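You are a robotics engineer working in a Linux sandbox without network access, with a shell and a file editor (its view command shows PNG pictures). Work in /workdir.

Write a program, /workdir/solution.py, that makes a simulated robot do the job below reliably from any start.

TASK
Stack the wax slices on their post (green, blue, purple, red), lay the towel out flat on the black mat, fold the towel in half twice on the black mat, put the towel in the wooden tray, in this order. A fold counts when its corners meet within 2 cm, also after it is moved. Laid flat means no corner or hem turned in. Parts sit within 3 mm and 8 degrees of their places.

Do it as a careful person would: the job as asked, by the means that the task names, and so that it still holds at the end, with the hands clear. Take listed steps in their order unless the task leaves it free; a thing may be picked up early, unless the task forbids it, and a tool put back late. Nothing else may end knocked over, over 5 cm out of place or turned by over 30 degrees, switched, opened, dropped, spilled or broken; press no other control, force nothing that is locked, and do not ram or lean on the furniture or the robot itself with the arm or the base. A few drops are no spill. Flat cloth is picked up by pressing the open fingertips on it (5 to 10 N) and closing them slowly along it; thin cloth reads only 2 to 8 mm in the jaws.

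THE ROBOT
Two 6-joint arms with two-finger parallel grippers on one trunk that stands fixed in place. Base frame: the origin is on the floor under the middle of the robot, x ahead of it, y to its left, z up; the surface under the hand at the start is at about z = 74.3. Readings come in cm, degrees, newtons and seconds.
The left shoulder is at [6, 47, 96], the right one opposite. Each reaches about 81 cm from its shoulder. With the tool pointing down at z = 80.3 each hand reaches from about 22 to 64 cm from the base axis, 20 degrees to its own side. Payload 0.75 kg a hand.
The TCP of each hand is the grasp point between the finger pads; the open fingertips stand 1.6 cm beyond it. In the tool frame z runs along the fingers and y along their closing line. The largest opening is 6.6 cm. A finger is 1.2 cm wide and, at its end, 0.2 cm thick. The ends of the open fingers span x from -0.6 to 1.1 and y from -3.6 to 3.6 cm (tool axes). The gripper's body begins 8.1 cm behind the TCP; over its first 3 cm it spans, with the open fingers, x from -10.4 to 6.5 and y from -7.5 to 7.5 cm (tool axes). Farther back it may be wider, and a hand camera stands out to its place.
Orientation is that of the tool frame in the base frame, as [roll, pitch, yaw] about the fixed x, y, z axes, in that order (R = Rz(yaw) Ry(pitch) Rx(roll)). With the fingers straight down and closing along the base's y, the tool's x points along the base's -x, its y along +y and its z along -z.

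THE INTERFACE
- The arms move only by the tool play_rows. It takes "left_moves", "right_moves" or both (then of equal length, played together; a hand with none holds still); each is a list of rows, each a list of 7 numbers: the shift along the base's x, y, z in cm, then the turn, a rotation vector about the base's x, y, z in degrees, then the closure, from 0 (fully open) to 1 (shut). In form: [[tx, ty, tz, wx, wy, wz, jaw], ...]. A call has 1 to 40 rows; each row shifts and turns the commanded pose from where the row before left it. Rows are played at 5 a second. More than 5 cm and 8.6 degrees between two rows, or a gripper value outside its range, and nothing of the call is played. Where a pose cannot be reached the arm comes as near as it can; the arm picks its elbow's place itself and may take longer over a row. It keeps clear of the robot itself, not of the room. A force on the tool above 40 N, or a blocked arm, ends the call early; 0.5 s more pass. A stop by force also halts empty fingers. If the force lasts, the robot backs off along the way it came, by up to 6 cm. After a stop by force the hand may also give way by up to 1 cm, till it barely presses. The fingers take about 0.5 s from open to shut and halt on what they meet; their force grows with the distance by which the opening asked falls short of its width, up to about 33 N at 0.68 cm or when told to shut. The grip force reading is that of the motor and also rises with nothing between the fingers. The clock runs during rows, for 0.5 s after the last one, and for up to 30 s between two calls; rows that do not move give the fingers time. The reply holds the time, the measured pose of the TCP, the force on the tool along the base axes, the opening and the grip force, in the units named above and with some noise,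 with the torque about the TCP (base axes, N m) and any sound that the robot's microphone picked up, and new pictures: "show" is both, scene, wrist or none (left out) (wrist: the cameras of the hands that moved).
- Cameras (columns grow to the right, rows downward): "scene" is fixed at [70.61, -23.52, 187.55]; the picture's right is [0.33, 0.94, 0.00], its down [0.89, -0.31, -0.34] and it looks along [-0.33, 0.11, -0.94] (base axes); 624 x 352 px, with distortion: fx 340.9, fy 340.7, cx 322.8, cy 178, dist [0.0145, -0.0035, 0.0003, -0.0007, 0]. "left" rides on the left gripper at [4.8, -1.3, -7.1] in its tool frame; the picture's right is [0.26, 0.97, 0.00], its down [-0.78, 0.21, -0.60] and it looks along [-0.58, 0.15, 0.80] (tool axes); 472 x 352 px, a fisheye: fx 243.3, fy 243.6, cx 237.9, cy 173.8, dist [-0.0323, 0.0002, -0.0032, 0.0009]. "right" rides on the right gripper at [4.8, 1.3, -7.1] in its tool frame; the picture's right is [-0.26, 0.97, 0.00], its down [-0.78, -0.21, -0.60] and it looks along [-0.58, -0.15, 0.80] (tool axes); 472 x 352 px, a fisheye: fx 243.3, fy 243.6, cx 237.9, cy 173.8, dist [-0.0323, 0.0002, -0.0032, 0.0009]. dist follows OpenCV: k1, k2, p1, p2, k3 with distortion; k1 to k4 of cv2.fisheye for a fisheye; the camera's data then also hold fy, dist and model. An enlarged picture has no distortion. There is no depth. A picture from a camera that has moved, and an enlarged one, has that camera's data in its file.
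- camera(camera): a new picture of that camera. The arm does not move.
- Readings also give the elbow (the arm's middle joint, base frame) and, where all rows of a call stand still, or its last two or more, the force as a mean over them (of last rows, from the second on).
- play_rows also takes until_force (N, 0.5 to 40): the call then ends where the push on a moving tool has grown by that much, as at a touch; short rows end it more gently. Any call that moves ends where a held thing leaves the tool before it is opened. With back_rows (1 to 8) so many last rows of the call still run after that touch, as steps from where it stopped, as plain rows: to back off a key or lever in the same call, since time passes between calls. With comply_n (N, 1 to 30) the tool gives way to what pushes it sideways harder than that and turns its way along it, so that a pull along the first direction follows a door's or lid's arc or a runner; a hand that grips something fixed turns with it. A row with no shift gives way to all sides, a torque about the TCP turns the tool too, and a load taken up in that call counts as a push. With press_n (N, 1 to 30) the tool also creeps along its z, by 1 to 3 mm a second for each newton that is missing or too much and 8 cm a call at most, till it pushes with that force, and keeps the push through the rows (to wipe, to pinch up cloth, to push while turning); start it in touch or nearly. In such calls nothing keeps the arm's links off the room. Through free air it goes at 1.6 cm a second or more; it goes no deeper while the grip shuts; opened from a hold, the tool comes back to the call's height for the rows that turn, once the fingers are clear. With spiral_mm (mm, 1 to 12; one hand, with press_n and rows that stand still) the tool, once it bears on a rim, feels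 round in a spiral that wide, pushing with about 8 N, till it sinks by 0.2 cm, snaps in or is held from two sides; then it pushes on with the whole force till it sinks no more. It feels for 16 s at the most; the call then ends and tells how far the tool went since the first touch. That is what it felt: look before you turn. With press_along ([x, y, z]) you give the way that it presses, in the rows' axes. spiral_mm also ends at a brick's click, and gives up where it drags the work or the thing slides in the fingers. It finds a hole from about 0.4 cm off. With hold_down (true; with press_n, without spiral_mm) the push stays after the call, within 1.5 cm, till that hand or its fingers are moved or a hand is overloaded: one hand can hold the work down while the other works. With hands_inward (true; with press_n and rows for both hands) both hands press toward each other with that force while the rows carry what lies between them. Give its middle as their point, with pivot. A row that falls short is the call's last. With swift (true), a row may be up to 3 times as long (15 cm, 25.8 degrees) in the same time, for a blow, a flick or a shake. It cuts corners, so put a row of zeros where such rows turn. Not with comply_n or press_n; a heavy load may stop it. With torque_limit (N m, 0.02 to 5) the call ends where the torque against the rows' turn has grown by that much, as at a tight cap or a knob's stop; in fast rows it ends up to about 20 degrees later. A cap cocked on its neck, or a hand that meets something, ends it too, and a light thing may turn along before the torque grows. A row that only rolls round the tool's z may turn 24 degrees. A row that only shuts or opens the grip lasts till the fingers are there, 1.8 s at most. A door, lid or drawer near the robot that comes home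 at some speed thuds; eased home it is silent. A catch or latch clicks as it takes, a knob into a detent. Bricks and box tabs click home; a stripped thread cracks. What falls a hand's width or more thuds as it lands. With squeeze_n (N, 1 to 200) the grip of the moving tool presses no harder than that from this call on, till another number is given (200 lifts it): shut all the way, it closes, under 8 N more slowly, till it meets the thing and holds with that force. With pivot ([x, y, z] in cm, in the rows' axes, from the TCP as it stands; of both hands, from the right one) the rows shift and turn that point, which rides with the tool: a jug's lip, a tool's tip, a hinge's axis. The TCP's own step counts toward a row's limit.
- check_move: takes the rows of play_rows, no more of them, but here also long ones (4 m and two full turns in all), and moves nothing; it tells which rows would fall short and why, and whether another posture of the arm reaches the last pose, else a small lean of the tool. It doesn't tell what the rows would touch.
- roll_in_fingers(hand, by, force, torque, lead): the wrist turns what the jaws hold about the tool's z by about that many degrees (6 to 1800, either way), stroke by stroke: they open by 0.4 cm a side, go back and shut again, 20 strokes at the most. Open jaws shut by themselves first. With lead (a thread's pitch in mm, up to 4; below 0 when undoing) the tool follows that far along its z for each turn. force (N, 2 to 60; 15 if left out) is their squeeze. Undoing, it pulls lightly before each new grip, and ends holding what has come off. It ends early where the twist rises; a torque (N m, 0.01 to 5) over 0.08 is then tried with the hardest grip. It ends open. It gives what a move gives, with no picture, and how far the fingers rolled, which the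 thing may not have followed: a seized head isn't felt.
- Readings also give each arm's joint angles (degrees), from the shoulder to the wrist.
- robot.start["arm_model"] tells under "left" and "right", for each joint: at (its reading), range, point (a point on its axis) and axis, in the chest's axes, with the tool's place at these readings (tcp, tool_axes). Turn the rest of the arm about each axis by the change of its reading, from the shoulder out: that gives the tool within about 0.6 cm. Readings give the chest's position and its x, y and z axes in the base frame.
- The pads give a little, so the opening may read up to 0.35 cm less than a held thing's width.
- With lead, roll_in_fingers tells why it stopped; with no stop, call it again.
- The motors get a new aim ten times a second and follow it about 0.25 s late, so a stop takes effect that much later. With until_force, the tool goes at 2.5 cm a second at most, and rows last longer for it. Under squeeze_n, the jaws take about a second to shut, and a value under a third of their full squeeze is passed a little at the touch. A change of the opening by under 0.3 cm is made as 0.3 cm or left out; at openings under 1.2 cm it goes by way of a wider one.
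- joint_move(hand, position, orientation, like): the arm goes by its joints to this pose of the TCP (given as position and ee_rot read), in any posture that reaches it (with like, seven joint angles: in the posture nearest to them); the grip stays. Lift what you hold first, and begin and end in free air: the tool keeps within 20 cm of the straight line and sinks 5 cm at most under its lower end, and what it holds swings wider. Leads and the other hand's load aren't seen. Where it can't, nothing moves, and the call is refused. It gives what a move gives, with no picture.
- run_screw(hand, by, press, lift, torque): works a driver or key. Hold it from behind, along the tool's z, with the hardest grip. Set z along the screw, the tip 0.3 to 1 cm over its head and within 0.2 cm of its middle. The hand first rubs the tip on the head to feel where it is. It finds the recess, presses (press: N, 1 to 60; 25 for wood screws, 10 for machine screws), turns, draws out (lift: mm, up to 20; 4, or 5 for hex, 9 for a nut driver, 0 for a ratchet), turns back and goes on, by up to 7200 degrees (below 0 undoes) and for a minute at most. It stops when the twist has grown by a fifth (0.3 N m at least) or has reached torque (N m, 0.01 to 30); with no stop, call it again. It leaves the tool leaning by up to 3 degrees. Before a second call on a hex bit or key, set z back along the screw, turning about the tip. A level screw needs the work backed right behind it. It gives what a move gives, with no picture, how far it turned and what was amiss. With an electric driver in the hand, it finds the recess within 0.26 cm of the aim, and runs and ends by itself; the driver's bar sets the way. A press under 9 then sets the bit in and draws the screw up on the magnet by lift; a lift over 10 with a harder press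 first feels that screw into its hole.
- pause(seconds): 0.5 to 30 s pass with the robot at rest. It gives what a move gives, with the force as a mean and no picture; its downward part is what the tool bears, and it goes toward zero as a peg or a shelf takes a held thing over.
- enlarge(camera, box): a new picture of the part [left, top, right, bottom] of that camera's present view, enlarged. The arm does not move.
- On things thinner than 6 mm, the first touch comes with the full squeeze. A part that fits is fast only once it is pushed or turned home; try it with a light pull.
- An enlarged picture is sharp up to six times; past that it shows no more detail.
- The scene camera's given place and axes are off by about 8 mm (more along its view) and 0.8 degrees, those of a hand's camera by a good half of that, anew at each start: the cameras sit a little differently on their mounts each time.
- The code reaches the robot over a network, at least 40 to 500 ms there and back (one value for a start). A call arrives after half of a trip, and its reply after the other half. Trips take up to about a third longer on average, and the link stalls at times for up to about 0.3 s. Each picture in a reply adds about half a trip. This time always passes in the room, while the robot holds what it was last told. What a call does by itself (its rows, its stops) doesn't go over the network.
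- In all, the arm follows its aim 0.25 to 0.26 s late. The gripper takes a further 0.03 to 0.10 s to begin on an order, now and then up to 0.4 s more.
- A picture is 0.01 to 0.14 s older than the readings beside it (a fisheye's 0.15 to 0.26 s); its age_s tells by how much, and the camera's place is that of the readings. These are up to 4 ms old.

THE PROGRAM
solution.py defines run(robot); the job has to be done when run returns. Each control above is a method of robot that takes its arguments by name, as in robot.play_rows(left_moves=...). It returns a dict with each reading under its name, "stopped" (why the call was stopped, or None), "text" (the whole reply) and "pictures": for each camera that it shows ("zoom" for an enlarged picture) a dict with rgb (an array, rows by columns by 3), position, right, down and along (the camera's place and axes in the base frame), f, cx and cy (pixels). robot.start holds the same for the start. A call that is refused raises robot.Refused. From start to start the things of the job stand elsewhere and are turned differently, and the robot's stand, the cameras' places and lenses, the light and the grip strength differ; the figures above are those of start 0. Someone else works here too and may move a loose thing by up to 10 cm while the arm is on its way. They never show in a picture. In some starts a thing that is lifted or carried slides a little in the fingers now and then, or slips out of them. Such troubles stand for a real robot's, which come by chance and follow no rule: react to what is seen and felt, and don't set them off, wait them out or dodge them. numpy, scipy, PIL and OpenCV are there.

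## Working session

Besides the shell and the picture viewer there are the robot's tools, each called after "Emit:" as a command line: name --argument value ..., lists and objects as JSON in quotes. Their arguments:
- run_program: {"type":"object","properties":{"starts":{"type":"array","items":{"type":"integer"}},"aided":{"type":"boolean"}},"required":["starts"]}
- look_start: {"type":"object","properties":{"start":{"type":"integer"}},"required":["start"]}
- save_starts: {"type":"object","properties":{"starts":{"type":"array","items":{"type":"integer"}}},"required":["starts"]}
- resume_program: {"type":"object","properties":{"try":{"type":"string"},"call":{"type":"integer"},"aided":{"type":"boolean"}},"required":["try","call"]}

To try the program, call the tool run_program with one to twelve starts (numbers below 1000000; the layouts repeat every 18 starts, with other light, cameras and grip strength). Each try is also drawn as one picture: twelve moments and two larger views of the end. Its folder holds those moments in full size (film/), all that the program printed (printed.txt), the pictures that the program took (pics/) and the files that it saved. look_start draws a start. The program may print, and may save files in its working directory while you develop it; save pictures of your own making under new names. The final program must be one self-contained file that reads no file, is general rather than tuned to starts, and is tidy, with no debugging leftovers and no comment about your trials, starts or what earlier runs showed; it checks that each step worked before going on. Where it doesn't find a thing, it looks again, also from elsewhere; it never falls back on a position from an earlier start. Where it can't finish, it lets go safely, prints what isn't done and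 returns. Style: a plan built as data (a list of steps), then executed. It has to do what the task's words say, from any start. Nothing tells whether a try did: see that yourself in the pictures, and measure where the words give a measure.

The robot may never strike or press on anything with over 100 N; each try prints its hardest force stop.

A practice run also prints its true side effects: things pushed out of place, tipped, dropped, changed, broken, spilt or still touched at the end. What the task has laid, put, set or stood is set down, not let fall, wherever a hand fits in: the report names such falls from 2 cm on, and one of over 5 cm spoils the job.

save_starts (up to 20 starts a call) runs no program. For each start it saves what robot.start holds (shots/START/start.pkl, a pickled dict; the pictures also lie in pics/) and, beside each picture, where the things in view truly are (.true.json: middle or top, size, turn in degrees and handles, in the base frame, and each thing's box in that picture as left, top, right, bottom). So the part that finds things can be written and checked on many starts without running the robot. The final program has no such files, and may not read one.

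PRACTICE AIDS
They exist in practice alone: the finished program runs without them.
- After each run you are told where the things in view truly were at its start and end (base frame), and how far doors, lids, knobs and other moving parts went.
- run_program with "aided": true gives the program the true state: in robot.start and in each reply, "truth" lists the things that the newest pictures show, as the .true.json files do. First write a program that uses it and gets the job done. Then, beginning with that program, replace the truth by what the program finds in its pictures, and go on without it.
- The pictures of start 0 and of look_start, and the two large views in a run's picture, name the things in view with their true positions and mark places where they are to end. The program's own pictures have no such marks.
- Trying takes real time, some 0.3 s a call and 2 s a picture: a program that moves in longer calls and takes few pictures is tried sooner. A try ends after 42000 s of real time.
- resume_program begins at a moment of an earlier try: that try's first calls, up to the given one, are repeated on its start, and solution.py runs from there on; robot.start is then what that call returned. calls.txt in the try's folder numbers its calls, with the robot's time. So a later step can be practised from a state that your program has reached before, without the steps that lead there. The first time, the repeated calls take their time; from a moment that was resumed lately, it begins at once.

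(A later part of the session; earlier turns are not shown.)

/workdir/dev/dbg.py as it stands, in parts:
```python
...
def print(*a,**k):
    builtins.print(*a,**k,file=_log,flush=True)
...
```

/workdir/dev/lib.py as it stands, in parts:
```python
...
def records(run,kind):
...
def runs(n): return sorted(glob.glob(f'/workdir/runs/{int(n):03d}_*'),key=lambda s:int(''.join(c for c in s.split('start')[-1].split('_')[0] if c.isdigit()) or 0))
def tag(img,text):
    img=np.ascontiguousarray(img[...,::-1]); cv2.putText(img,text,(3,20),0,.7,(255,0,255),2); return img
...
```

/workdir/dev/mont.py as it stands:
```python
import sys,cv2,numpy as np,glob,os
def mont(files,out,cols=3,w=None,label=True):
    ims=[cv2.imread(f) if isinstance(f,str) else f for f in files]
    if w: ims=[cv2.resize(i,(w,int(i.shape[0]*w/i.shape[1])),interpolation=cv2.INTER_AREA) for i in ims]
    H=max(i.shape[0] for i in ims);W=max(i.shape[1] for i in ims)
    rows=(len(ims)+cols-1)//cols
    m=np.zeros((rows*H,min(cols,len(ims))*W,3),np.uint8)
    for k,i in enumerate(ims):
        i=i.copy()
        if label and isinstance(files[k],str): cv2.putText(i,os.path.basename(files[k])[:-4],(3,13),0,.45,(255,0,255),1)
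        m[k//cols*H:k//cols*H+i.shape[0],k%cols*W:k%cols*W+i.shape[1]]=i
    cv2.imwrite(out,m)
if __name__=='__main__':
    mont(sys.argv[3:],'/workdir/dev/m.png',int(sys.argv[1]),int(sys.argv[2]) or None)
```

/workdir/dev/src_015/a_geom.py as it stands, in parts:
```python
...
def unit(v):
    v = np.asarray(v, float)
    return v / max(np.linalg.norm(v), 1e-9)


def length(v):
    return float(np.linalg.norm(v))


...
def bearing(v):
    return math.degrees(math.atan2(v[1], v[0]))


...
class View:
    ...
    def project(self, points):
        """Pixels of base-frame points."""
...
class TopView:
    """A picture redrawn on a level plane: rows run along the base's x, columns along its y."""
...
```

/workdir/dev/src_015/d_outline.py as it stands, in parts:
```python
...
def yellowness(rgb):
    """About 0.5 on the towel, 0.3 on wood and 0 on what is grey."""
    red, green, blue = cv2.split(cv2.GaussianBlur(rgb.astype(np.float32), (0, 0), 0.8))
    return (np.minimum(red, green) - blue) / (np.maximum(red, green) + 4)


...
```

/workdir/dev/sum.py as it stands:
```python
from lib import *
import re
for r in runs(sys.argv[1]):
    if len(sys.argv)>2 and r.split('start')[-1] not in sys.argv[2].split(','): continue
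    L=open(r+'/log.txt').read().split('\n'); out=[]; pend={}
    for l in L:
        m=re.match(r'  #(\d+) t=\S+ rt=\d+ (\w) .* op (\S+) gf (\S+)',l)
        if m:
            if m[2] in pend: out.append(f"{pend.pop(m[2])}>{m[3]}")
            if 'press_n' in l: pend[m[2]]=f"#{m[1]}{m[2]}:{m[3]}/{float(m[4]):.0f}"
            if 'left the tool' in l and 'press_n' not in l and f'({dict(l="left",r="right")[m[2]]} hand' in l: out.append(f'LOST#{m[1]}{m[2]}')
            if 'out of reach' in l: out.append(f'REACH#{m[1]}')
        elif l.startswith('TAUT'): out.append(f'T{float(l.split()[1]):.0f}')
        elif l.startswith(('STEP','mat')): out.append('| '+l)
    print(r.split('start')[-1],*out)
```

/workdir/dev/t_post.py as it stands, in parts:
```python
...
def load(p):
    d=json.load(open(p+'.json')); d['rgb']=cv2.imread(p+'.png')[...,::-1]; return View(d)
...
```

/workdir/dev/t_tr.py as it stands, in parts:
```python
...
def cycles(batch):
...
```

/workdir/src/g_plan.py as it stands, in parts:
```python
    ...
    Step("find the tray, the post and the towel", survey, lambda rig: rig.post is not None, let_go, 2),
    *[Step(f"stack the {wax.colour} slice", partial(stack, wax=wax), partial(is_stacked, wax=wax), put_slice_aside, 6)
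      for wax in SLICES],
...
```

View /workdir/dev/m.png

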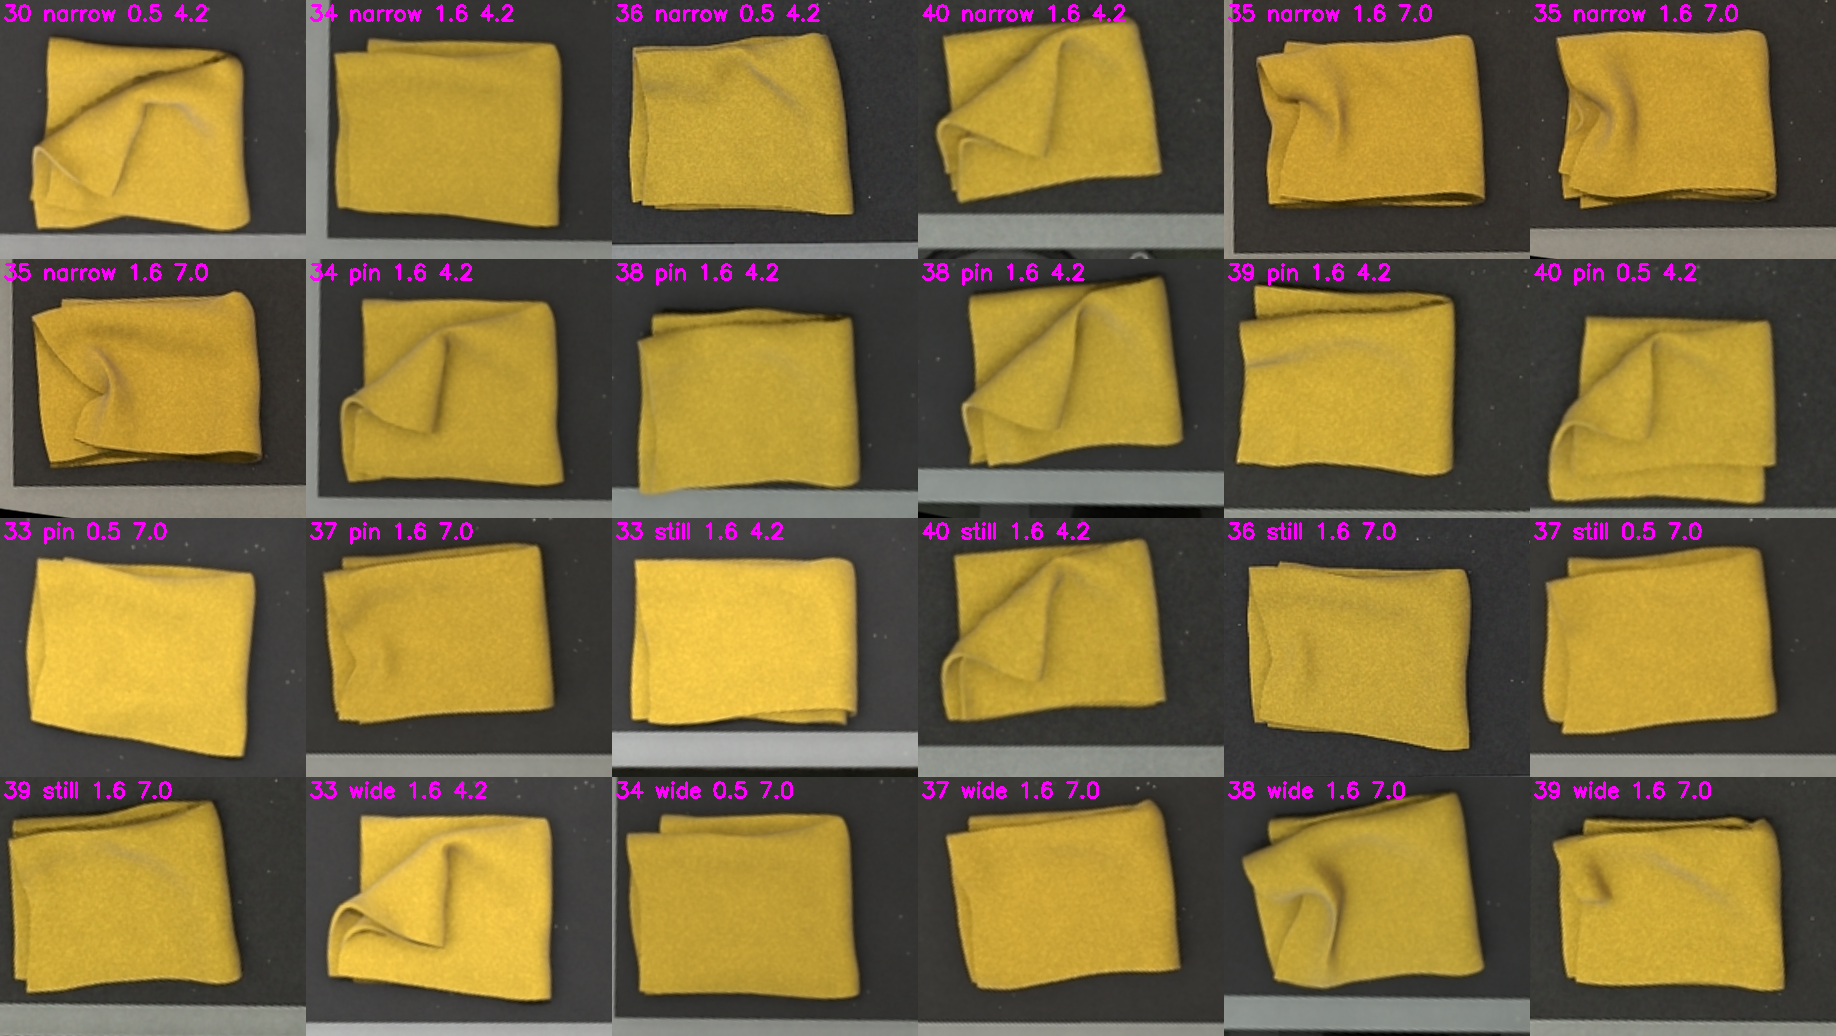

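```bash
cd /workdir/dev && cat > t_w.py <<'E'
from lib import *
T=[]
for r in runs(15):
    V=[v for v in records(r,'view') if v['by'][0]=='inspect']
    for rec in V[-4:]:
        v=rec['view']; c=np.array(rec['truth']['towel']['own_corners']); u=v.project(c); m=u.mean(0).astype(int)
        k=v.f/length(v.position-c.mean(0)) if hasattr(v,'f') else 30
        im=v.rgb.copy()
        for q in u: cv2.circle(im,tuple(map(int,q)),2,(0,0,255),-1)
        im=cv2.copyMakeBorder(im,200,200,200,200,0)[m[1]+200-130:m[1]+200+100,m[0]+200-115:m[0]+200+115]
        d=v.position-c.mean(0)
        T.append(tag(im,r[-2:]+' az%.0f el%.0f'%(bearing(d),math.degrees(math.asin(unit(d)[2])))))
mont(T,'m.png',8)
E
python3 -W ignore t_w.py; sed -n 1,161p ../src/a_geom.py
```

```text
import copy
import itertools
import math
import re
from collections import namedtuple
from functools import partial

import cv2
import numpy as np
from scipy import ndimage
from scipy.optimize import least_squares
from scipy.spatial.transform import Rotation

UP = np.array([0.0, 0.0, 1.0])


# ---------------------------------------------------------------- geometry

def unit(v):
    v = np.asarray(v, float)
    return v / max(np.linalg.norm(v), 1e-9)


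def length(v):
    return float(np.linalg.norm(v))


def at_height(p, z):
    return np.array([p[0], p[1], z], float)


def heading(degrees):
    return np.array([math.cos(math.radians(degrees)), math.sin(math.radians(degrees))])


def bearing(v):
    return math.degrees(math.atan2(v[1], v[0]))


def wrap(degrees, period=360.0):
    return (degrees + period / 2) % period - period / 2


def turn(vector):
    """Rotation matrix of a rotation vector in degrees."""
    return Rotation.from_rotvec(np.asarray(vector, float), degrees=True).as_matrix()


def turn_vector(matrix):
    return Rotation.from_matrix(matrix).as_rotvec(degrees=True)


class View:
    """A picture with its camera; axes holds right, down and along as columns."""

    def __init__(self, picture):
        self.rgb = np.asarray(picture["rgb"], np.uint8)
        self.position = np.array(picture["position"], float)
        axes = np.column_stack([picture["right"], picture["down"], picture["along"]])
        self.axes = Rotation.from_matrix(axes).as_matrix()
        self.focal = np.array([picture["f"], picture.get("fy", picture["f"])], float)
        self.centre = np.array([picture["cx"], picture["cy"]], float)
        self.model = picture.get("model")
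        self.dist = np.array(picture.get("dist", []), float)

    def project(self, points):
        """Pixels of base-frame points."""
        p = (np.asarray(points, float) - self.position) @ self.axes
        if self.model == "fisheye":
            r = np.maximum(np.hypot(p[..., 0], p[..., 1]), 1e-9)
            t = np.arctan2(r, p[..., 2])
            bent = t * (1 + sum(k * t ** (2 * i + 2) for i, k in enumerate(self.dist)))
            xy = p[..., :2] * (bent / r)[..., None]
        else:
            xy = p[..., :2] / np.maximum(p[..., 2:], 1e-3)
            if self.dist.size:
                k1, k2, p1, p2, k3 = self.dist
                x, y = np.moveaxis(np.clip(xy, -1.6, 1.6), -1, 0)
                s = x * x + y * y
                gain = 1 + s * (k1 + s * (k2 + s * k3))
                xy = np.stack([x * gain + 2 * p1 * x * y + p2 * (s + 2 * x * x),
                               y * gain + p1 * (s + 2 * y * y) + 2 * p2 * x * y], -1)
        return xy * self.focal + self.centre

    def rays(self, pixels):
        """Unit directions in the base frame through pixels."""
        pixels = np.asarray(pixels, float)
        xy = ((pixels - self.centre) / self.focal).reshape(-1, 2)
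        if self.model == "fisheye":
            bent = np.maximum(np.hypot(*xy.T), 1e-9)
            t = bent.copy()
            for _ in range(8):
                t = bent / (1 + sum(k * t ** (2 * i + 2) for i, k in enumerate(self.dist)))
            d = np.column_stack([xy * (np.sin(t) / bent)[:, None], np.cos(t)])
        else:
            if self.dist.size:
                xy = cv2.undistortPoints(xy[:, None], np.eye(3), self.dist)[:, 0]
            d = np.column_stack([xy, np.ones(len(xy))])
            d /= np.linalg.norm(d, axis=1, keepdims=True)
        return (d @ self.axes.T).reshape(pixels.shape[:-1] + (3,))

    def on_level(self, pixels, z):
        """Where the rays through pixels meet the level plane at height z."""
        d = self.rays(pixels)
        return self.position + d * ((z - self.position[2]) / np.minimum(d[..., 2:], -1e-3))

    def moved(self, change):
        """The same picture with its camera shifted (cm) and turned (degrees) by change[:3], change[3:]."""
        view = copy.copy(self)
        view.position, view.axes = self.position + change[:3], turn(change[3:]) @ self.axes
        return view


def sample(image, pixels):
    """Image values at a two-dimensional array of pixels; zero outside the image."""
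    return cv2.remap(image, np.asarray(pixels, np.float32), None, cv2.INTER_LINEAR)


class TopView:
    """A picture redrawn on a level plane: rows run along the base's x, columns along its y."""

    def __init__(self, view, low, high, z, cell):
        self.low, self.z, self.cell = np.array(low[:2], float), z, cell
        x, y = np.meshgrid(np.arange(low[0], high[0], cell), np.arange(low[1], high[1], cell), indexing="ij")
        self.xy = np.stack([x, y], -1)
        self.pixels = view.project(np.stack([x, y, np.full_like(x, z)], -1))
        self.rgb = sample(view.rgb, self.pixels)
        self.seen = sample(np.ones(view.rgb.shape[:2], np.float32), self.pixels) > 0.99


class Rectangle:
    """A level rectangle; size[0] is measured along the bearing `yaw`."""

    def __init__(self, middle, size, yaw):
        self.middle, self.size, self.yaw = np.array(middle[:2], float), np.array(size, float), yaw
        self.axes = np.array([heading(yaw), heading(yaw + 90)])
        self.corners = self.point(np.array([[-1, -1], [1, -1], [1, 1], [-1, 1]]) * self.size / 2)

    def point(self, local):
        return self.middle + np.asarray(local, float) @ self.axes

    def local(self, points):
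        return (np.asarray(points, float)[..., :2] - self.middle) @ self.axes.T

    def outside(self, points):
        """How far points lie outside the rectangle; below zero inside."""
        return (np.abs(self.local(points)) - self.size / 2).max(-1)

    def border(self, z):
        """Points along the rectangle's sides at a height."""
        return np.array([at_height(a + part * (b - a), z) for a, b in zip(self.corners, np.roll(self.corners, 1, 0))
                         for part in np.arange(12) / 12])


def box_round(point, radius, height=0.0):
    """The corners of an upright box that stands on a point."""
    return [point + corner for corner in itertools.product((-radius, radius), (-radius, radius), (0, height))]


def circle_round(point, radius):
    return np.array([point + at_height(radius * heading(angle), 0) for angle in range(0, 360, 30)])
```

View /workdir/dev/m.png

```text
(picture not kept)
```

```bash
cd /workdir/dev && cat > t_w0.py <<'E'
from lib import *
out=[]
for b in (11,12,13,14,15):
  for r in runs(b):
    if not os.path.exists(r+'/rec.pkl'): continue
    for rec in records(r,'view'):
        v=rec['view']
        if rec['arm'] and v.model!='fisheye' and 'towel' in rec['truth'] and 'insp' in ' '.join(rec.get('by',[])):
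            out.append(dict(run=r[-11:],n=rec['n'],arm=rec['arm'],view=v,true=np.array(rec['truth']['towel']['own_corners'])))
pickle.dump(out,open('w.pkl','wb')); print(len(out))
E
python3 -W ignore t_w0.py; cat > t_w.py <<'E'
from lib import *
T=[]
for d in pickle.load(open('w.pkl','rb')):
    v=d['view']; c=d['true']
    if np.ptp(c[:,1])>6: continue
    w=v.position-c.mean(0)
    if not 105<bearing(w)<180: continue
    m=v.project(c).mean(0).astype(int)
    im=cv2.copyMakeBorder(v.rgb,200,200,200,200,0)[m[1]+200-60:m[1]+200+140,m[0]+200-130:m[0]+200+80]
    if im.shape[:2]!=(200,210): continue
    f=cv2.GaussianBlur(np.float32(im),(0,0),1)+2; g=f[...,1]/f[...,0]; y=yellowness(im)>.385; g=np.uint8(np.clip(170+(g-np.median(g[y]))*1400,0,255))
    T+= [tag(im,d['run'][-2:]+' az%.0f'%bearing(w)),cv2.merge([g]*3)]
print(len(T)); mont(T[-40:],'m.png',8)
E
python3 -W ignore t_w.py
```

```text
300
58
```

View /workdir/dev/m.png

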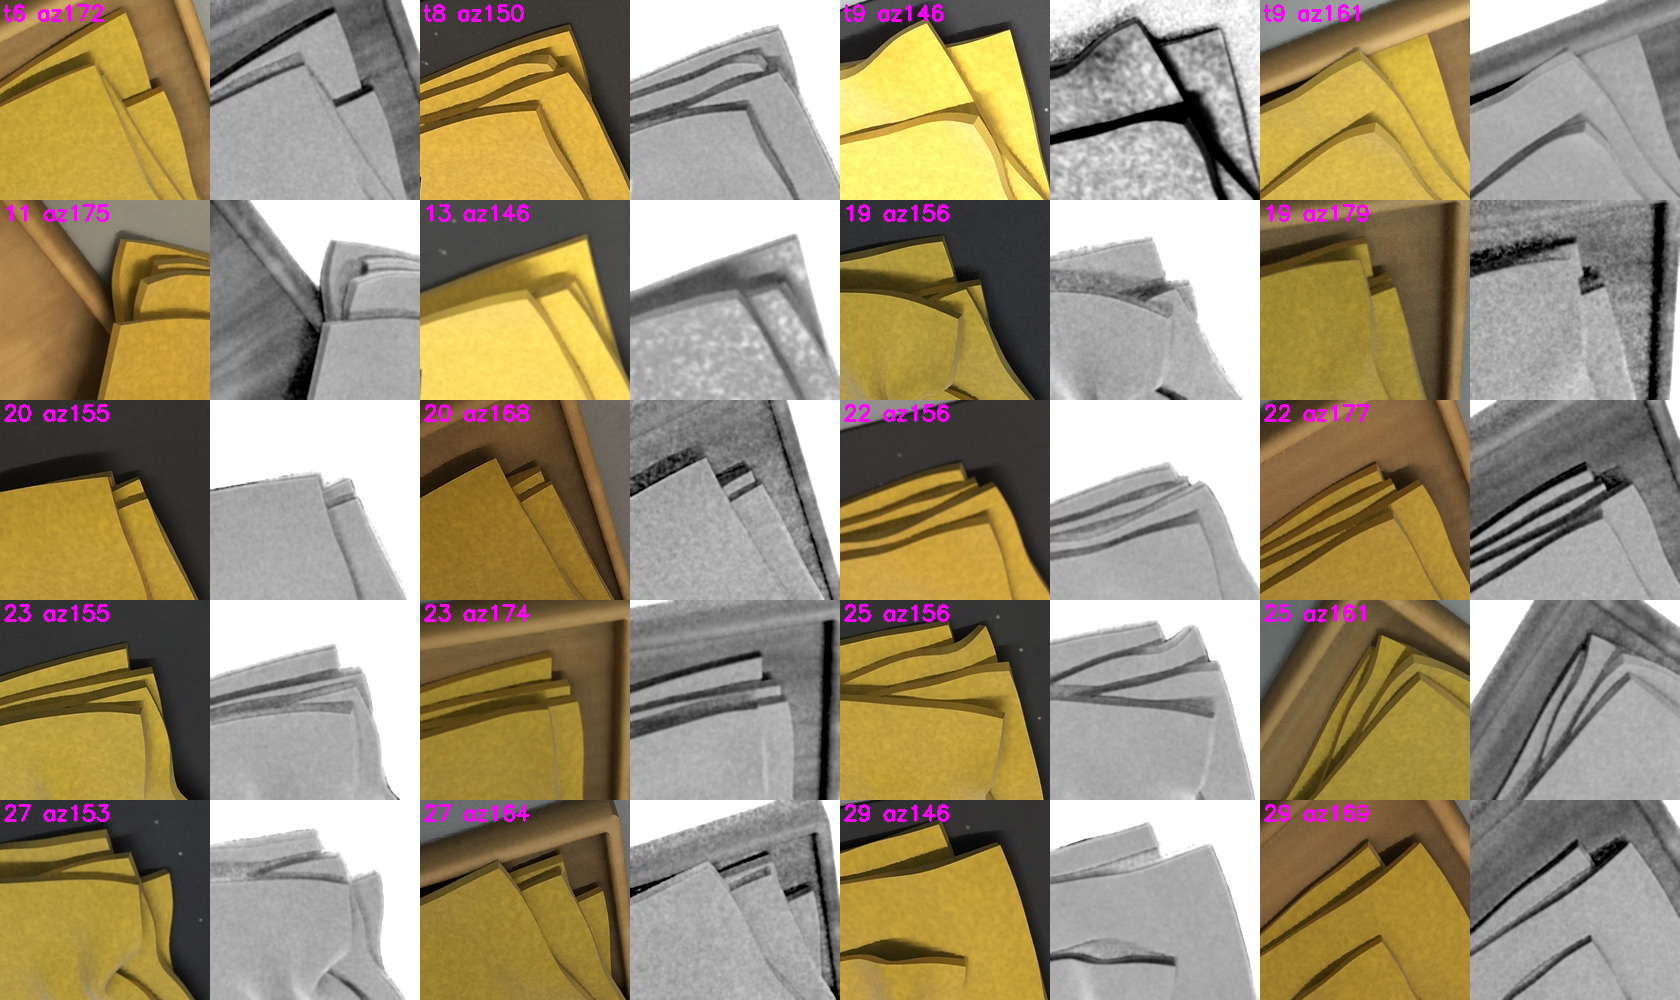

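```bash
cd /workdir/dev && cat > t_tr3.py <<'E'
from t_tr import *
C=[c for c in cycles(16) if ('f2','end') in c]
f=lambda v,n=2:' '.join('%4.1f'%x for x in v[:n])
X=[];Y=[]
for c in sorted(C,key=lambda c:(c['var'][1],c['var'][3])):
    e1=c['f1','end']; p,d,o,u,e=(c['f2',k] for k in('picked','down','open','up','end')); h=c['f2','down','h'][0]; hp=c['f2','picked','h'][0]
    way=unit((e1[0]-e1[3])[:2]); R=np.array([[way[1],-way[0]],way])
    g=R@(hp-e1[3])[:2]; k=R@(h-d[0])[:2]; pred=k-g*[1,-1]; got=R@(e[3]-e[0])[:2]; gc=R@(e[2]-e[0])[:2]; cc=R@(e1[2]-e1[3])[:2]
    print(c['s'],'%-6s'%c['var'][1],c['var'][3],'pinch-D',f(g),'hand-A',f(k),'pred',f(pred),'D',f(got),'res',f(got-pred),' C res',f(gc-pred-cc*[1,-1]),' hold',f(c['f2','hold','right']))
E
python3 -W ignore t_tr3.py
```

```text
30 narrow 4.2 pinch-D  4.1  2.9 hand-A  4.4 -0.2 pred  0.4  2.7 D  0.8 -0.3 res  0.4 -2.9  C res -1.1 -0.2  hold -0.2  2.8
34 narrow 4.2 pinch-D  3.3  2.1 hand-A  4.5 -1.3 pred  1.2  0.8 D  0.0  0.5 res -1.2 -0.3  C res -1.0  2.5  hold -0.0  2.8
36 narrow 4.2 pinch-D  4.1  3.5 hand-A  4.3 -0.3 pred  0.2  3.2 D  0.4  0.7 res  0.2 -2.5  C res  0.4  0.7  hold -0.3  3.0
40 narrow 4.2 pinch-D  3.8  3.0 hand-A  4.8 -0.1 pred  1.0  2.9 D  0.5  0.1 res -0.5 -2.8  C res  0.1  0.3  hold -0.3  2.7
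35 narrow 7.0 pinch-D  6.6  2.1 hand-A  7.8 -1.5 pred  1.2  0.6 D  0.7 -0.6 res -0.5 -1.2  C res -0.2  0.9  hold -0.1  2.6
35 narrow 7.0 pinch-D  6.8  2.7 hand-A  8.3  0.0 pred  1.5  2.7 D  1.6  0.8 res  0.1 -1.9  C res  0.8  0.7  hold -0.1  2.8
35 narrow 7.0 pinch-D  6.6  1.3 hand-A  7.4 -2.1 pred  0.8 -0.8 D  1.9 -2.3 res  1.1 -1.5  C res -0.5  1.7  hold -0.1  3.0
34 pin    4.2 pinch-D  3.6  2.3 hand-A  4.6 -1.1 pred  1.0  1.2 D -0.3  0.2 res -1.3 -1.0  C res -1.3  1.5  hold -0.0  2.8
38 pin    4.2 pinch-D  3.0  3.3 hand-A  3.4 -1.1 pred  0.3  2.2 D -1.7  0.9 res -2.1 -1.3  C res -1.5  2.7  hold -0.1  2.8
38 pin    4.2 pinch-D  3.2  1.2 hand-A  4.7 -2.1 pred  1.5 -0.9 D  0.3 -1.8 res -1.3 -1.0  C res -1.3  2.0  hold -0.1  2.9
39 pin    4.2 pinch-D  3.8  3.2 hand-A  4.5  0.7 pred  0.7  3.9 D  0.4  2.6 res -0.3 -1.3  C res -0.8  0.3  hold  0.0  2.8
40 pin    4.2 pinch-D  3.8  3.7 hand-A  2.9 -0.3 pred -0.8  3.4 D -0.9 -0.1 res -0.1 -3.4  C res -2.4 -0.5  hold -0.1  2.8
33 pin    7.0 pinch-D  7.5  3.3 hand-A  7.6 -1.0 pred  0.1  2.3 D -0.2  1.2 res -0.2 -1.1  C res  0.2  0.8  hold  0.2  2.8
37 pin    7.0 pinch-D  6.5  3.0 hand-A  7.2 -0.8 pred  0.7  2.2 D  0.6  1.5 res -0.1 -0.7  C res -0.5  0.9  hold -0.3  2.5
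33 still  4.2 pinch-D  4.6  3.0 hand-A  5.0 -0.5 pred  0.5  2.5 D -0.2  0.7 res -0.7 -1.8  C res -0.1  1.3  hold  0.0  2.8
40 still  4.2 pinch-D  4.0  2.8 hand-A  5.0 -0.5 pred  1.0  2.3 D  0.6 -0.3 res -0.4 -2.6  C res -0.2  0.0  hold -0.2  2.9
36 still  7.0 pinch-D  7.2  3.3 hand-A  7.2 -0.4 pred -0.0  2.9 D  0.7  0.3 res  0.7 -2.6  C res  0.9 -0.0  hold -0.1  2.7
37 still  7.0 pinch-D  6.6  3.5 hand-A  7.5 -0.7 pred  0.9  2.8 D -0.5  1.5 res -1.3 -1.3  C res -0.9  2.2  hold -0.1  2.9
39 still  7.0 pinch-D  6.6  4.0 hand-A  7.4  0.5 pred  0.8  4.5 D -0.1  1.1 res -0.9 -3.4  C res -0.5  0.1  hold -0.3  2.8
33 wide   4.2 pinch-D  4.6  2.8 hand-A  4.8 -0.5 pred  0.3  2.3 D  0.2  1.0 res -0.0 -1.3  C res  0.3  1.2  hold  0.1  2.7
34 wide   7.0 pinch-D  6.5  2.8 hand-A  7.5 -0.5 pred  1.0  2.3 D -0.6  1.8 res -1.6 -0.5  C res -1.3  1.4  hold -0.1  2.7
37 wide   7.0 pinch-D  6.3  1.5 hand-A  7.5 -1.7 pred  1.1 -0.3 D -0.1 -0.7 res -1.3 -0.4  C res -0.6  2.3  hold -0.5  2.6
38 wide   7.0 pinch-D  6.1  1.9 hand-A  7.3 -2.1 pred  1.2 -0.2 D  0.9 -0.0 res -0.3  0.2  C res -1.0  2.0  hold -0.2  2.8
39 wide   7.0 pinch-D  6.2  1.9 hand-A  7.0 -1.5 pred  0.8  0.3 D  0.7 -0.4 res -0.1 -0.7  C res -0.2  1.7  hold -0.2  2.9
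```

```bash
cd /workdir/dev && cp -r ../src src_016 && cat ed.py && sed -n 100,122p ../src/c_calib.py && grep -n "obstacles" ../src/e_slices.py && cat mock.py | head -70; grep -h -A3 "STEP put" ../runs/016_*/log.txt >/dev/null; python3 -W ignore - <<'E'
from t_tr import *
for c in cycles(16):
    if ('tr','end') in c:
        e=c['f2','end']; q=c['tr','end']; d=(q-q[0])-(e-e[0]); print(c['s'],c['tr','hold','right'][[1,4]],c['tr','att','right'],d[1:,1],d[1:,0])
E
```

```text
def sub(path, pairs):
    path='/workdir/src/'+path; s=open(path).read()
    for a,b in pairs:
        if isinstance(a,tuple):
            i=s.index(a[0]); j=s.index(a[1],i) if a[1] else len(s); s=s[:i]+b+s[j:]
        else:
            assert s.count(a)==1,(a,s.count(a)); s=s.replace(a,b)
    open(path,'w').write(s)
        rows = [x[:3] / [1.5, 1.5, 0.7], (errors / [1.0, 0.7, 1.0, 3.0, 2.0, 2.5]).ravel()]
        for arm, reading, seen in sightings:
            lever = seen.place - at_height(mat.middle, 0)
            error = seen.change_from(reading) + np.r_[shift + np.cross(np.radians(spin), lever), spin]
            rows.append((arm.jacobian(reading) @ errors[arms.index(arm)] - error) / np.repeat([0.3, 0.6], 3))
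        return np.concatenate(rows)

    x = least_squares(misfit, np.zeros(3 + 6 * len(arms)), loss="soft_l1", f_scale=2.0).x
    for arm, errors in zip(arms, x[3:].reshape(-1, 6)):
        arm.joint_errors = errors
    return Rectangle(mat.middle + x[:2], MAT_SIZE, mat.yaw + x[2])


def rest_pose(arm):
    """Beside the table's near edge, out of the scene camera's way."""
    return arm.reaching(arm.shoulder + ([23, 14, 4] if arm.side > 0 else [21, 5, 2]), FULL_OPENING)


def park(rig, arms=None):
    """Takes the hands up and out of the scene camera's way; their jaws stay as they are."""
    rig.follow({arm: [arm.aim.but(place=at_height(arm.aim.place, max(arm.aim.place[2], 89))),
                      rest_pose(arm).but(opening=arm.aim.opening)]
                for arm in arms or rig.arms if length(arm.aim.place - rest_pose(arm).place) > 2}, step=4.5)
123:    rig.obstacles["post"] = np.vstack([circle_round(rig.post + FOOT_RIM * UP, FOOT_RADIUS),
# kinematic dry run of solution.py: checks code paths, row limits and reach
import sys,os,pickle,json,numpy as np,cv2
os.makedirs('/tmp/mock',exist_ok=True); os.chdir('/tmp/mock'); sys.path.insert(0,'/workdir')
import solution as S
from scipy.spatial.transform import Rotation as R
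class Robot:
    class Refused(Exception): pass
    def __init__(s,n):
        s.start=pickle.load(open(f'/workdir/shots/{n}/start.pkl','rb')); s.T=json.load(open(f'/workdir/shots/{n}/pics/000_scene.true.json'))['things']
        s.start['truth']=s.T; s.r=dict(s.start); s.mat=S.Rectangle([o for o in s.T if o['name']=='black mat'][0]['top'],(44,45),0); s.state=0; s.n=n; s.told=set()
        s.arms={a:S.Arm(a,s.start) for a in ('left','right')}
    def towel(s):
        n=s.mat.middle[0]-22;y=np.clip(-10,s.mat.middle[1]-2.2,s.mat.middle[1]+2.2); Q=lambda x,dy,a,b:S.Rectangle((n+x,y+dy),(a,b),0).corners
        return [S.Rectangle(s.mat.middle+[10,38],(19,19),5).corners,[[n+10,y-12],[n+16,y-10],[n+22,y+15],[n+9,y-5]],[[n+28,y-20],[n+28,y+20],[n+7,y+5]],Q(16,0,28,35.5),Q(9,0,14,35.5),Q(9,-8,14,35.5),Q(9,0,14,18)][min(s.state,6)]
    def play_rows(s,**k):
        s.r['stopped']=None
        for i in range(40):
            for a,row in [(a,k[a+'_moves'][i]) for a in ('left','right') if len(k.get(a+'_moves',[]))>i]:
                assert np.linalg.norm(row[:3])<=5*(3 if k.get('swift') else 1) and np.linalg.norm(row[3:6])<=8.6*(3 if k.get('swift') else 1),row
                if k.get('until_force')==6 and np.linalg.norm(np.subtract(s.r['left_position'],s.r['right_position']))>33: s.r['stopped']='touch'; break
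                s.r[a+'_position']=np.add(s.r[a+'_position'],row[:3]); s.r[a+'_ee_rot']=(R.from_rotvec(row[3:6],degrees=True)*R.from_euler('xyz',s.r[a+'_ee_rot'],degrees=True)).as_euler('xyz',degrees=True)
                o=max(6.6*(1-row[6]),.4)
                if o==.4<s.r[a+'_opening'] and (a=='right' or s.state==0): s.state+=1
                if o>.4==s.r[a+'_opening'] and s.state==5: s.state+=1
                s.r[a+'_opening']=o; A=s.arms[a]; A.update(s.r); p=A.reading
                if (A.spare_reach(p)<0 or abs(S.wrap(p.facing-A.outward(p.place)))>168) and (s.state,a) not in s.told: s.told.add((s.state,a)); print('REACH',s.n,s.state,a,p.place,round(p.facing),round(A.spare_reach(p),1))
        s.r['time_s']=round(s.r['time_s']+.8+.2*len(k.get('left_moves') or k['right_moves']),1)
        return dict(s.r)
    def camera(s,camera,box=None):
        p=dict(s.start['pictures'][camera])
        if camera!='scene':
            A=s.arms[camera]; v=A.camera_at(S.View(p),A.reading); p.update(position=v.position,right=v.axes[:,0],down=v.axes[:,1],along=v.axes[:,2])
        if box:
            h,w=p['rgb'].shape[:2]; z=min(w/(box[2]-box[0]),h/(box[3]-box[1])); p.update(f=p['f']*z,fy=p['f']*z,cx=w/2+z*(p['cx']-(box[0]+box[2])/2),cy=h/2+z*(p['cy']-(box[1]+box[3])/2))
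        v=S.View(p); im=np.full_like(p['rgb'],150); t=[o for o in s.T if 'tray' in o['name']][0]
        for P,c,z in ((s.mat.corners,(50,50,50),74.3),(S.Rectangle(t['top'],(25,21),t['yaw']+90).corners,(180,140,88),76.4),(s.towel(),(200,160,55),74.7)):
            cv2.fillPoly(im,[np.int32(v.project([S.at_height(q,z) for q in P])*16)],c,cv2.LINE_AA,4)
        c=np.array([S.at_height(q,74.6) for q in s.towel()]); c=c[[0,0,3,3]] if s.state>3 else c
        p['rgb']=im; return dict(pictures={'zoom' if box else camera:p},truth=[dict(name="towel",own_corners=c.round(1).tolist())])
    enlarge=camera
for n in map(int,sys.argv[1:]):
    r=Robot(n)
    def cal(rig): rig.mat=r.mat; rig.follow({a:[S.rest_pose(a)] for a in rig.arms}); return True
    S.calibrate=cal; S.run(r); print(n,'done',r.state,r.r['time_s'])
30 [4.   0.88] 0 [-0.5 -1.3 -0.8] [-0.4 -0.1 -0.4]
33 [3.91 0.83] 0 [-0.  -0.9 -1.1] [ 0.   0.1 -0.3]
33 [3.86 0.85] 0 [-0.5 -0.8 -2.1] [-0.3 -0.4 -1.1]
33 [3.77 0.85] 0 [-0.1 -0.7 -1.1] [0.2 0.5 0.3]
34 [3.84 0.87] 0 [-0.2 -1.2 -1.3] [-0.2 -0.3 -0.7]
34 [3.92 0.87] 0 [-0.5 -1.5 -2.3] [ 0.   0.  -0.7]
34 [3.92 0.92] 0 [ 0.2 -1.6 -1.5] [-0.   0.  -0.5]
35 [3.86 0.92] 0 [0.4 0.6 0.3] [ 0.3  0.3 -0.6]
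35 [4.05 0.8 ] 0 [-0.8 -0.5 -1.4] [ 0.  -0.6 -0.9]
35 [4.04 0.84] 0 [ 0.3 -0.6 -0.4] [-0.1  0.2  0.2]
36 [3.83 0.89] 0 [-0.6 -0.6 -1. ] [-0.6 -0.2 -1.1]
36 [3.99 0.85] 0 [-0.7 -0.4 -1.4] [-0.1  0.1 -1.1]
37 [3.8  0.85] 0 [-0.1 -0.6 -0.6] [ 0.3  0.  -0.4]
37 [3.75 0.88] 0 [-0.5 -0.3 -0.6] [-0.2  0.2 -1.5]
37 [3.82 0.8 ] 0 [-0.4 -0.2 -0.5] [-0.4  0.5 -0.7]
38 [3.79 0.84] 0 [ 0.1 -0.7 -1.5] [ 0.2  0.1 -0.8]
38 [3.86 0.8 ] 0 [0.3 0.9 0.5] [0.1 1.1 0.1]
39 [4.01 0.86] 0 [1.1 0.9 0.1] [0.6 0.9 0.3]
39 [3.98 0.9 ] 0 [ 0.2 -1.2 -2.5] [-1.1 -1.  -2.2]
39 [4.06 0.82] 0 [ 0.1 -0.2 -0.7] [ 0.  -0.4 -0.4]
40 [3.81 0.82] 0 [-0.6 -1.2 -1.3] [ 0.1 -0.2 -0.6]
40 [3.89 0.86] 0 [ 0.   0.2 -0.5] [0.1 1.  0.1]
40 [4.01 0.82] 0 [-0.1  1.  -0.1] [-0.1  0.4 -0.1]
```

```bash
cd /workdir/dev && for s in 30 33 34 35 36 37 38 39 40; do echo -n "$s: "; awk '/^STEP/{f=($0~/again/)} f&&/^HOLD/{printf "%s:%s ",$2,$NF} f&&/^DID/{printf "%s | ",$NF}' ../runs/016_start$s/log.txt; echo; done; python3 -W ignore sum.py 16 36,38,39 | cut -c1-2600 | sed 's/STEP //g; s/stack the//g'; cat > t_z4.py <<'E'
from lib import *
D=pickle.load(open('z16.pkl','rb')); T=[]
for d in sorted([d for d in D if d['st']=='f1'],key=lambda d:(d['var'][2],d['var'][0])):
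    v=d['whole']; A=d['true'][0]; top=TopView(v,A[:2]-[5,39],A[:2]+[18,3],75.5,0.115); im=np.uint8(top.rgb)[::-1,::-1].copy()
    T.append(tag(im,' '.join([d['s'],d['var'][0],d['var'][2]])))
mont(T,'m.png',5)
E
python3 -W ignore t_z4.py
```

```text
30: 0:0.41 True | False | False | False | False | False | False | 
33: 0:0.42 True | 0:0.43 True | 0:0.42 True | 
34: 0:0.42 True | 0:0.43 True | 0:0.4 True | 
35: 0:0.4 True | 0:0.0 1:0.42 True | 0:0.44 True | 
36: 0:0.44 True | 0:0.44 True | 0:0.26 False | 0:0.3 False | 0:0.3 False | 0:0.26 False | False | 0:0.22 False | 
37: 0:0.4 True | 0:0.4 True | 0:0.4 True | 
38: 0:0.44 True | 0:0.19 False | 0:0.42 True | 0:0.36 True | 
39: 0:0.43 True | 0:0.39 True | 0:0.39 True | 
40: 0:0.35 False | 0:0.43 True | 0:0.47 True | 0:0.43 True | 
36 | find the black mat | find the tray, the post and the towel |  green slice #45l:2.74/17>4.66 |  blue slice |  purple slice #95l:2.74/16>4.55 |  red slice | lay the towel out flat #131l:1.37/21>0.74 #140r:0.26/21>0.26 T41 #154l:0.26/21>0.26 #154r:0.26/22>0.26 T36 #168l:0.26/20>0.26 #168r:0.33/21>0.33 T35 | fold the towel once #183l:0.22/21>0.18 #183r:0.33/21>0.3 | fold the towel again #204r:0.44/21>0.44 | put the towel in the tray #229r:0.93/21>0.89 | lay the towel out flat #247r:0.44/21>0.33 #256l:0.26/21>0.26 T41 #270l:0.3/21>0.33 #270r:0.33/21>0.33 T26 #282r:0.67/21>0.44 T42 #296l:0.26/21>0.26 #296r:0.52/21>0.41 T32 #310l:0.26/21>0.26 #310r:0.26/21>0.26 T37 | fold the towel once #325l:0.3/21>0.3 #325r:0.26/21>0.26 | fold the towel again #346r:0.44/21>0.44 | put the towel in the tray #371r:0.85/21>0.85 | lay the towel out flat #389r:0.81/13>0.67 #398l:1.26/20>1.18 T36 #413r:0.41/21>0.41 #422l:0.26/21>0.26 T37 #437r:0.63/11>0.52 #453r:0.74/17>0.48 #462l:0.26/21>0.26 T40 #476l:0.26/21>0.26 #476r:0.26/21>0.26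 T35 | fold the towel once #491l:0.26/21>0.26 #491r:0.3/21>0.26 #499l:5.33/0>6.55 #499r:5.37/0>6.59 | fold the towel again #512r:0.41/21>0.26 | fold the towel again #532r:0.3/21>0.3 | fold the towel again #552r:3.07/21>0.3 | fold the towel again #572r:2.85/21>0.26 | fold the towel again | fold the towel again #599r:1.33/22>0.22 | lay the towel out flat #621r:0.63/7>0.44 #630l:0.26/21>0.26 T41 #644l:0.33/21>0.3 #644r:0.3/20>0.3 T35 #658l:0.26/21>0.26 #658r:0.33/21>0.3 T35
38 | find the black mat | find the tray, the post and the towel |  green slice |  blue slice |  purple slice |  red slice | lay the towel out flat #133l:0.27/32>0.27 #142r:0.0/23>0.0 #148r:0.21/33>0.19 T41 #163r:0.42/33>0.42 #171l:0.25/33>0.25 REACH#173 REACH#173 T42 #186l:0.21/33>0.21 #186r:0.25/33>0.25 T31 | fold the towel once #202l:0.23/33>0.21 #202r:0.27/33>0.25 | fold the towel again #223r:0.44/33>0.44 | put the towel in the tray #248r:0.86/20>0.84 | lay the towel out flat #266r:0.63/22>0.48 #275l:0.21/33>0.21 T33 #290r:0.25/33>0.23 #299l:0.25/32>0.25 T38 #313l:0.0/24>0.0 #313r:0.27/33>0.27 #319l:0.0/25>0.0 #325l:0.69/18>0.67 T36 #339l:0.5/33>0.5 #339r:0.23/33>0.23 REACH#341 REACH#341 T32 #354l:0.27/33>0.27 #354r:0.23/33>0.23 T34 | fold the towel once #369l:0.23/34>0.23 #369r:0.23/34>0.23 #377l:5.44/0>6.55 #377r:5.46/0>6.59 | fold the towel again #390r:2.52/33>0.19 #396r:5.42/0>6.59 | fold the towel again #410r:0.42/32>0.42 #420r:5.63/1>6.57 | lay the towel out flat #437l:0.08/3>0.0 LOST#438l #447l:0.34/33>0.32 #455r:0.27/33>0.27 T40 #469l:0.27/33>0.27 #469r:0.25/33>0.25 REACH#471 REACH#471 T34 | fold the towel once #485l:0.27/33>0.25 #485r:0.25/33>0.23 #493l:5.46/0>6.59 #493r:5.56/0>6.59 | fold the towel again #506r:0.57/32>0.36 #516r:5.65/0>6.57 | put the towel in the tray #531r:0.84/33>0.8 | lay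 the towel out flat #549r:0.38/34>0.36 LOST#551r #561l:0.65/20>0.65 #569r:0.23/33>0.23 T35 #583l:0.25/33>0.23 #583r:0.27/33>0.27 T41 #597l:0.42/33>0.42 #597r:0.46/33>0.46 REACH#599 REACH#599 T30 #613l:0.23/33>0.23 #613r:0.23/33>0.23 T41 #627l:0.27/33>0.27 #627r:0.0/22>0.0 #633r:0.38/33>0.38 T32 #648r:0.4/33>0.4 REACH#650 #657l:0.23/33>0.23 T25 #669r:0.23/33>0.23 T42 #683l:0.27/33>0.27 #683r:0.29/33>0.27 T33 #697l:0.23/33>0.21 #697r:0.23/33>0.23 T32
39 | find the black mat | find the tray, the post and the towel |  green slice |  blue slice |  purple slice |  red slice | lay the towel out flat #136l:0.74/16>0.51 #145r:0.27/30>0.27 T41 #159l:0.23/30>0.23 #159r:0.27/30>0.27 T33 | fold the towel once #174l:0.27/30>0.27 #174r:0.27/30>0.27 | fold the towel again #195r:0.43/30>0.43 | put the towel in the tray #220r:0.94/30>0.86 | lay the towel out flat #238r:0.39/30>0.35 LOST#240r #250l:0.59/30>0.59 #258r:0.43/30>0.43 T25 #270l:0.27/30>0.27 T37 #285r:0.27/9>0.23 #294l:0.23/30>0.23 T41 #308l:0.27/30>0.27 #308r:0.23/30>0.23 T31 #323l:0.27/31>0.27 #323r:0.27/30>0.23 REACH#325 REACH#325 T25 #336r:0.2/30>0.2 T42 #350l:0.23/30>0.23 #350r:0.27/30>0.27 T34 | fold the towel once #365l:0.23/30>0.23 #365r:0.27/30>0.27 | fold the towel again #386r:0.39/30>0.39 #396r:5.66/0>6.59 | put the towel in the tray #411r:0.94/30>0.9 | lay the towel out flat #429r:0.47/30>0.43 #438l:0.31/30>0.31 T41 #452l:0.27/30>0.27 #452r:0.2/30>0.2 T32 | fold the towel once #467l:0.23/31>0.23 #467r:0.27/30>0.23 #475l:5.5/0>6.59 #475r:5.46/0>6.59 | fold the towel again #488r:0.39/30>0.39 | put the towel in the tray #511r:0.86/25>0.82
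```

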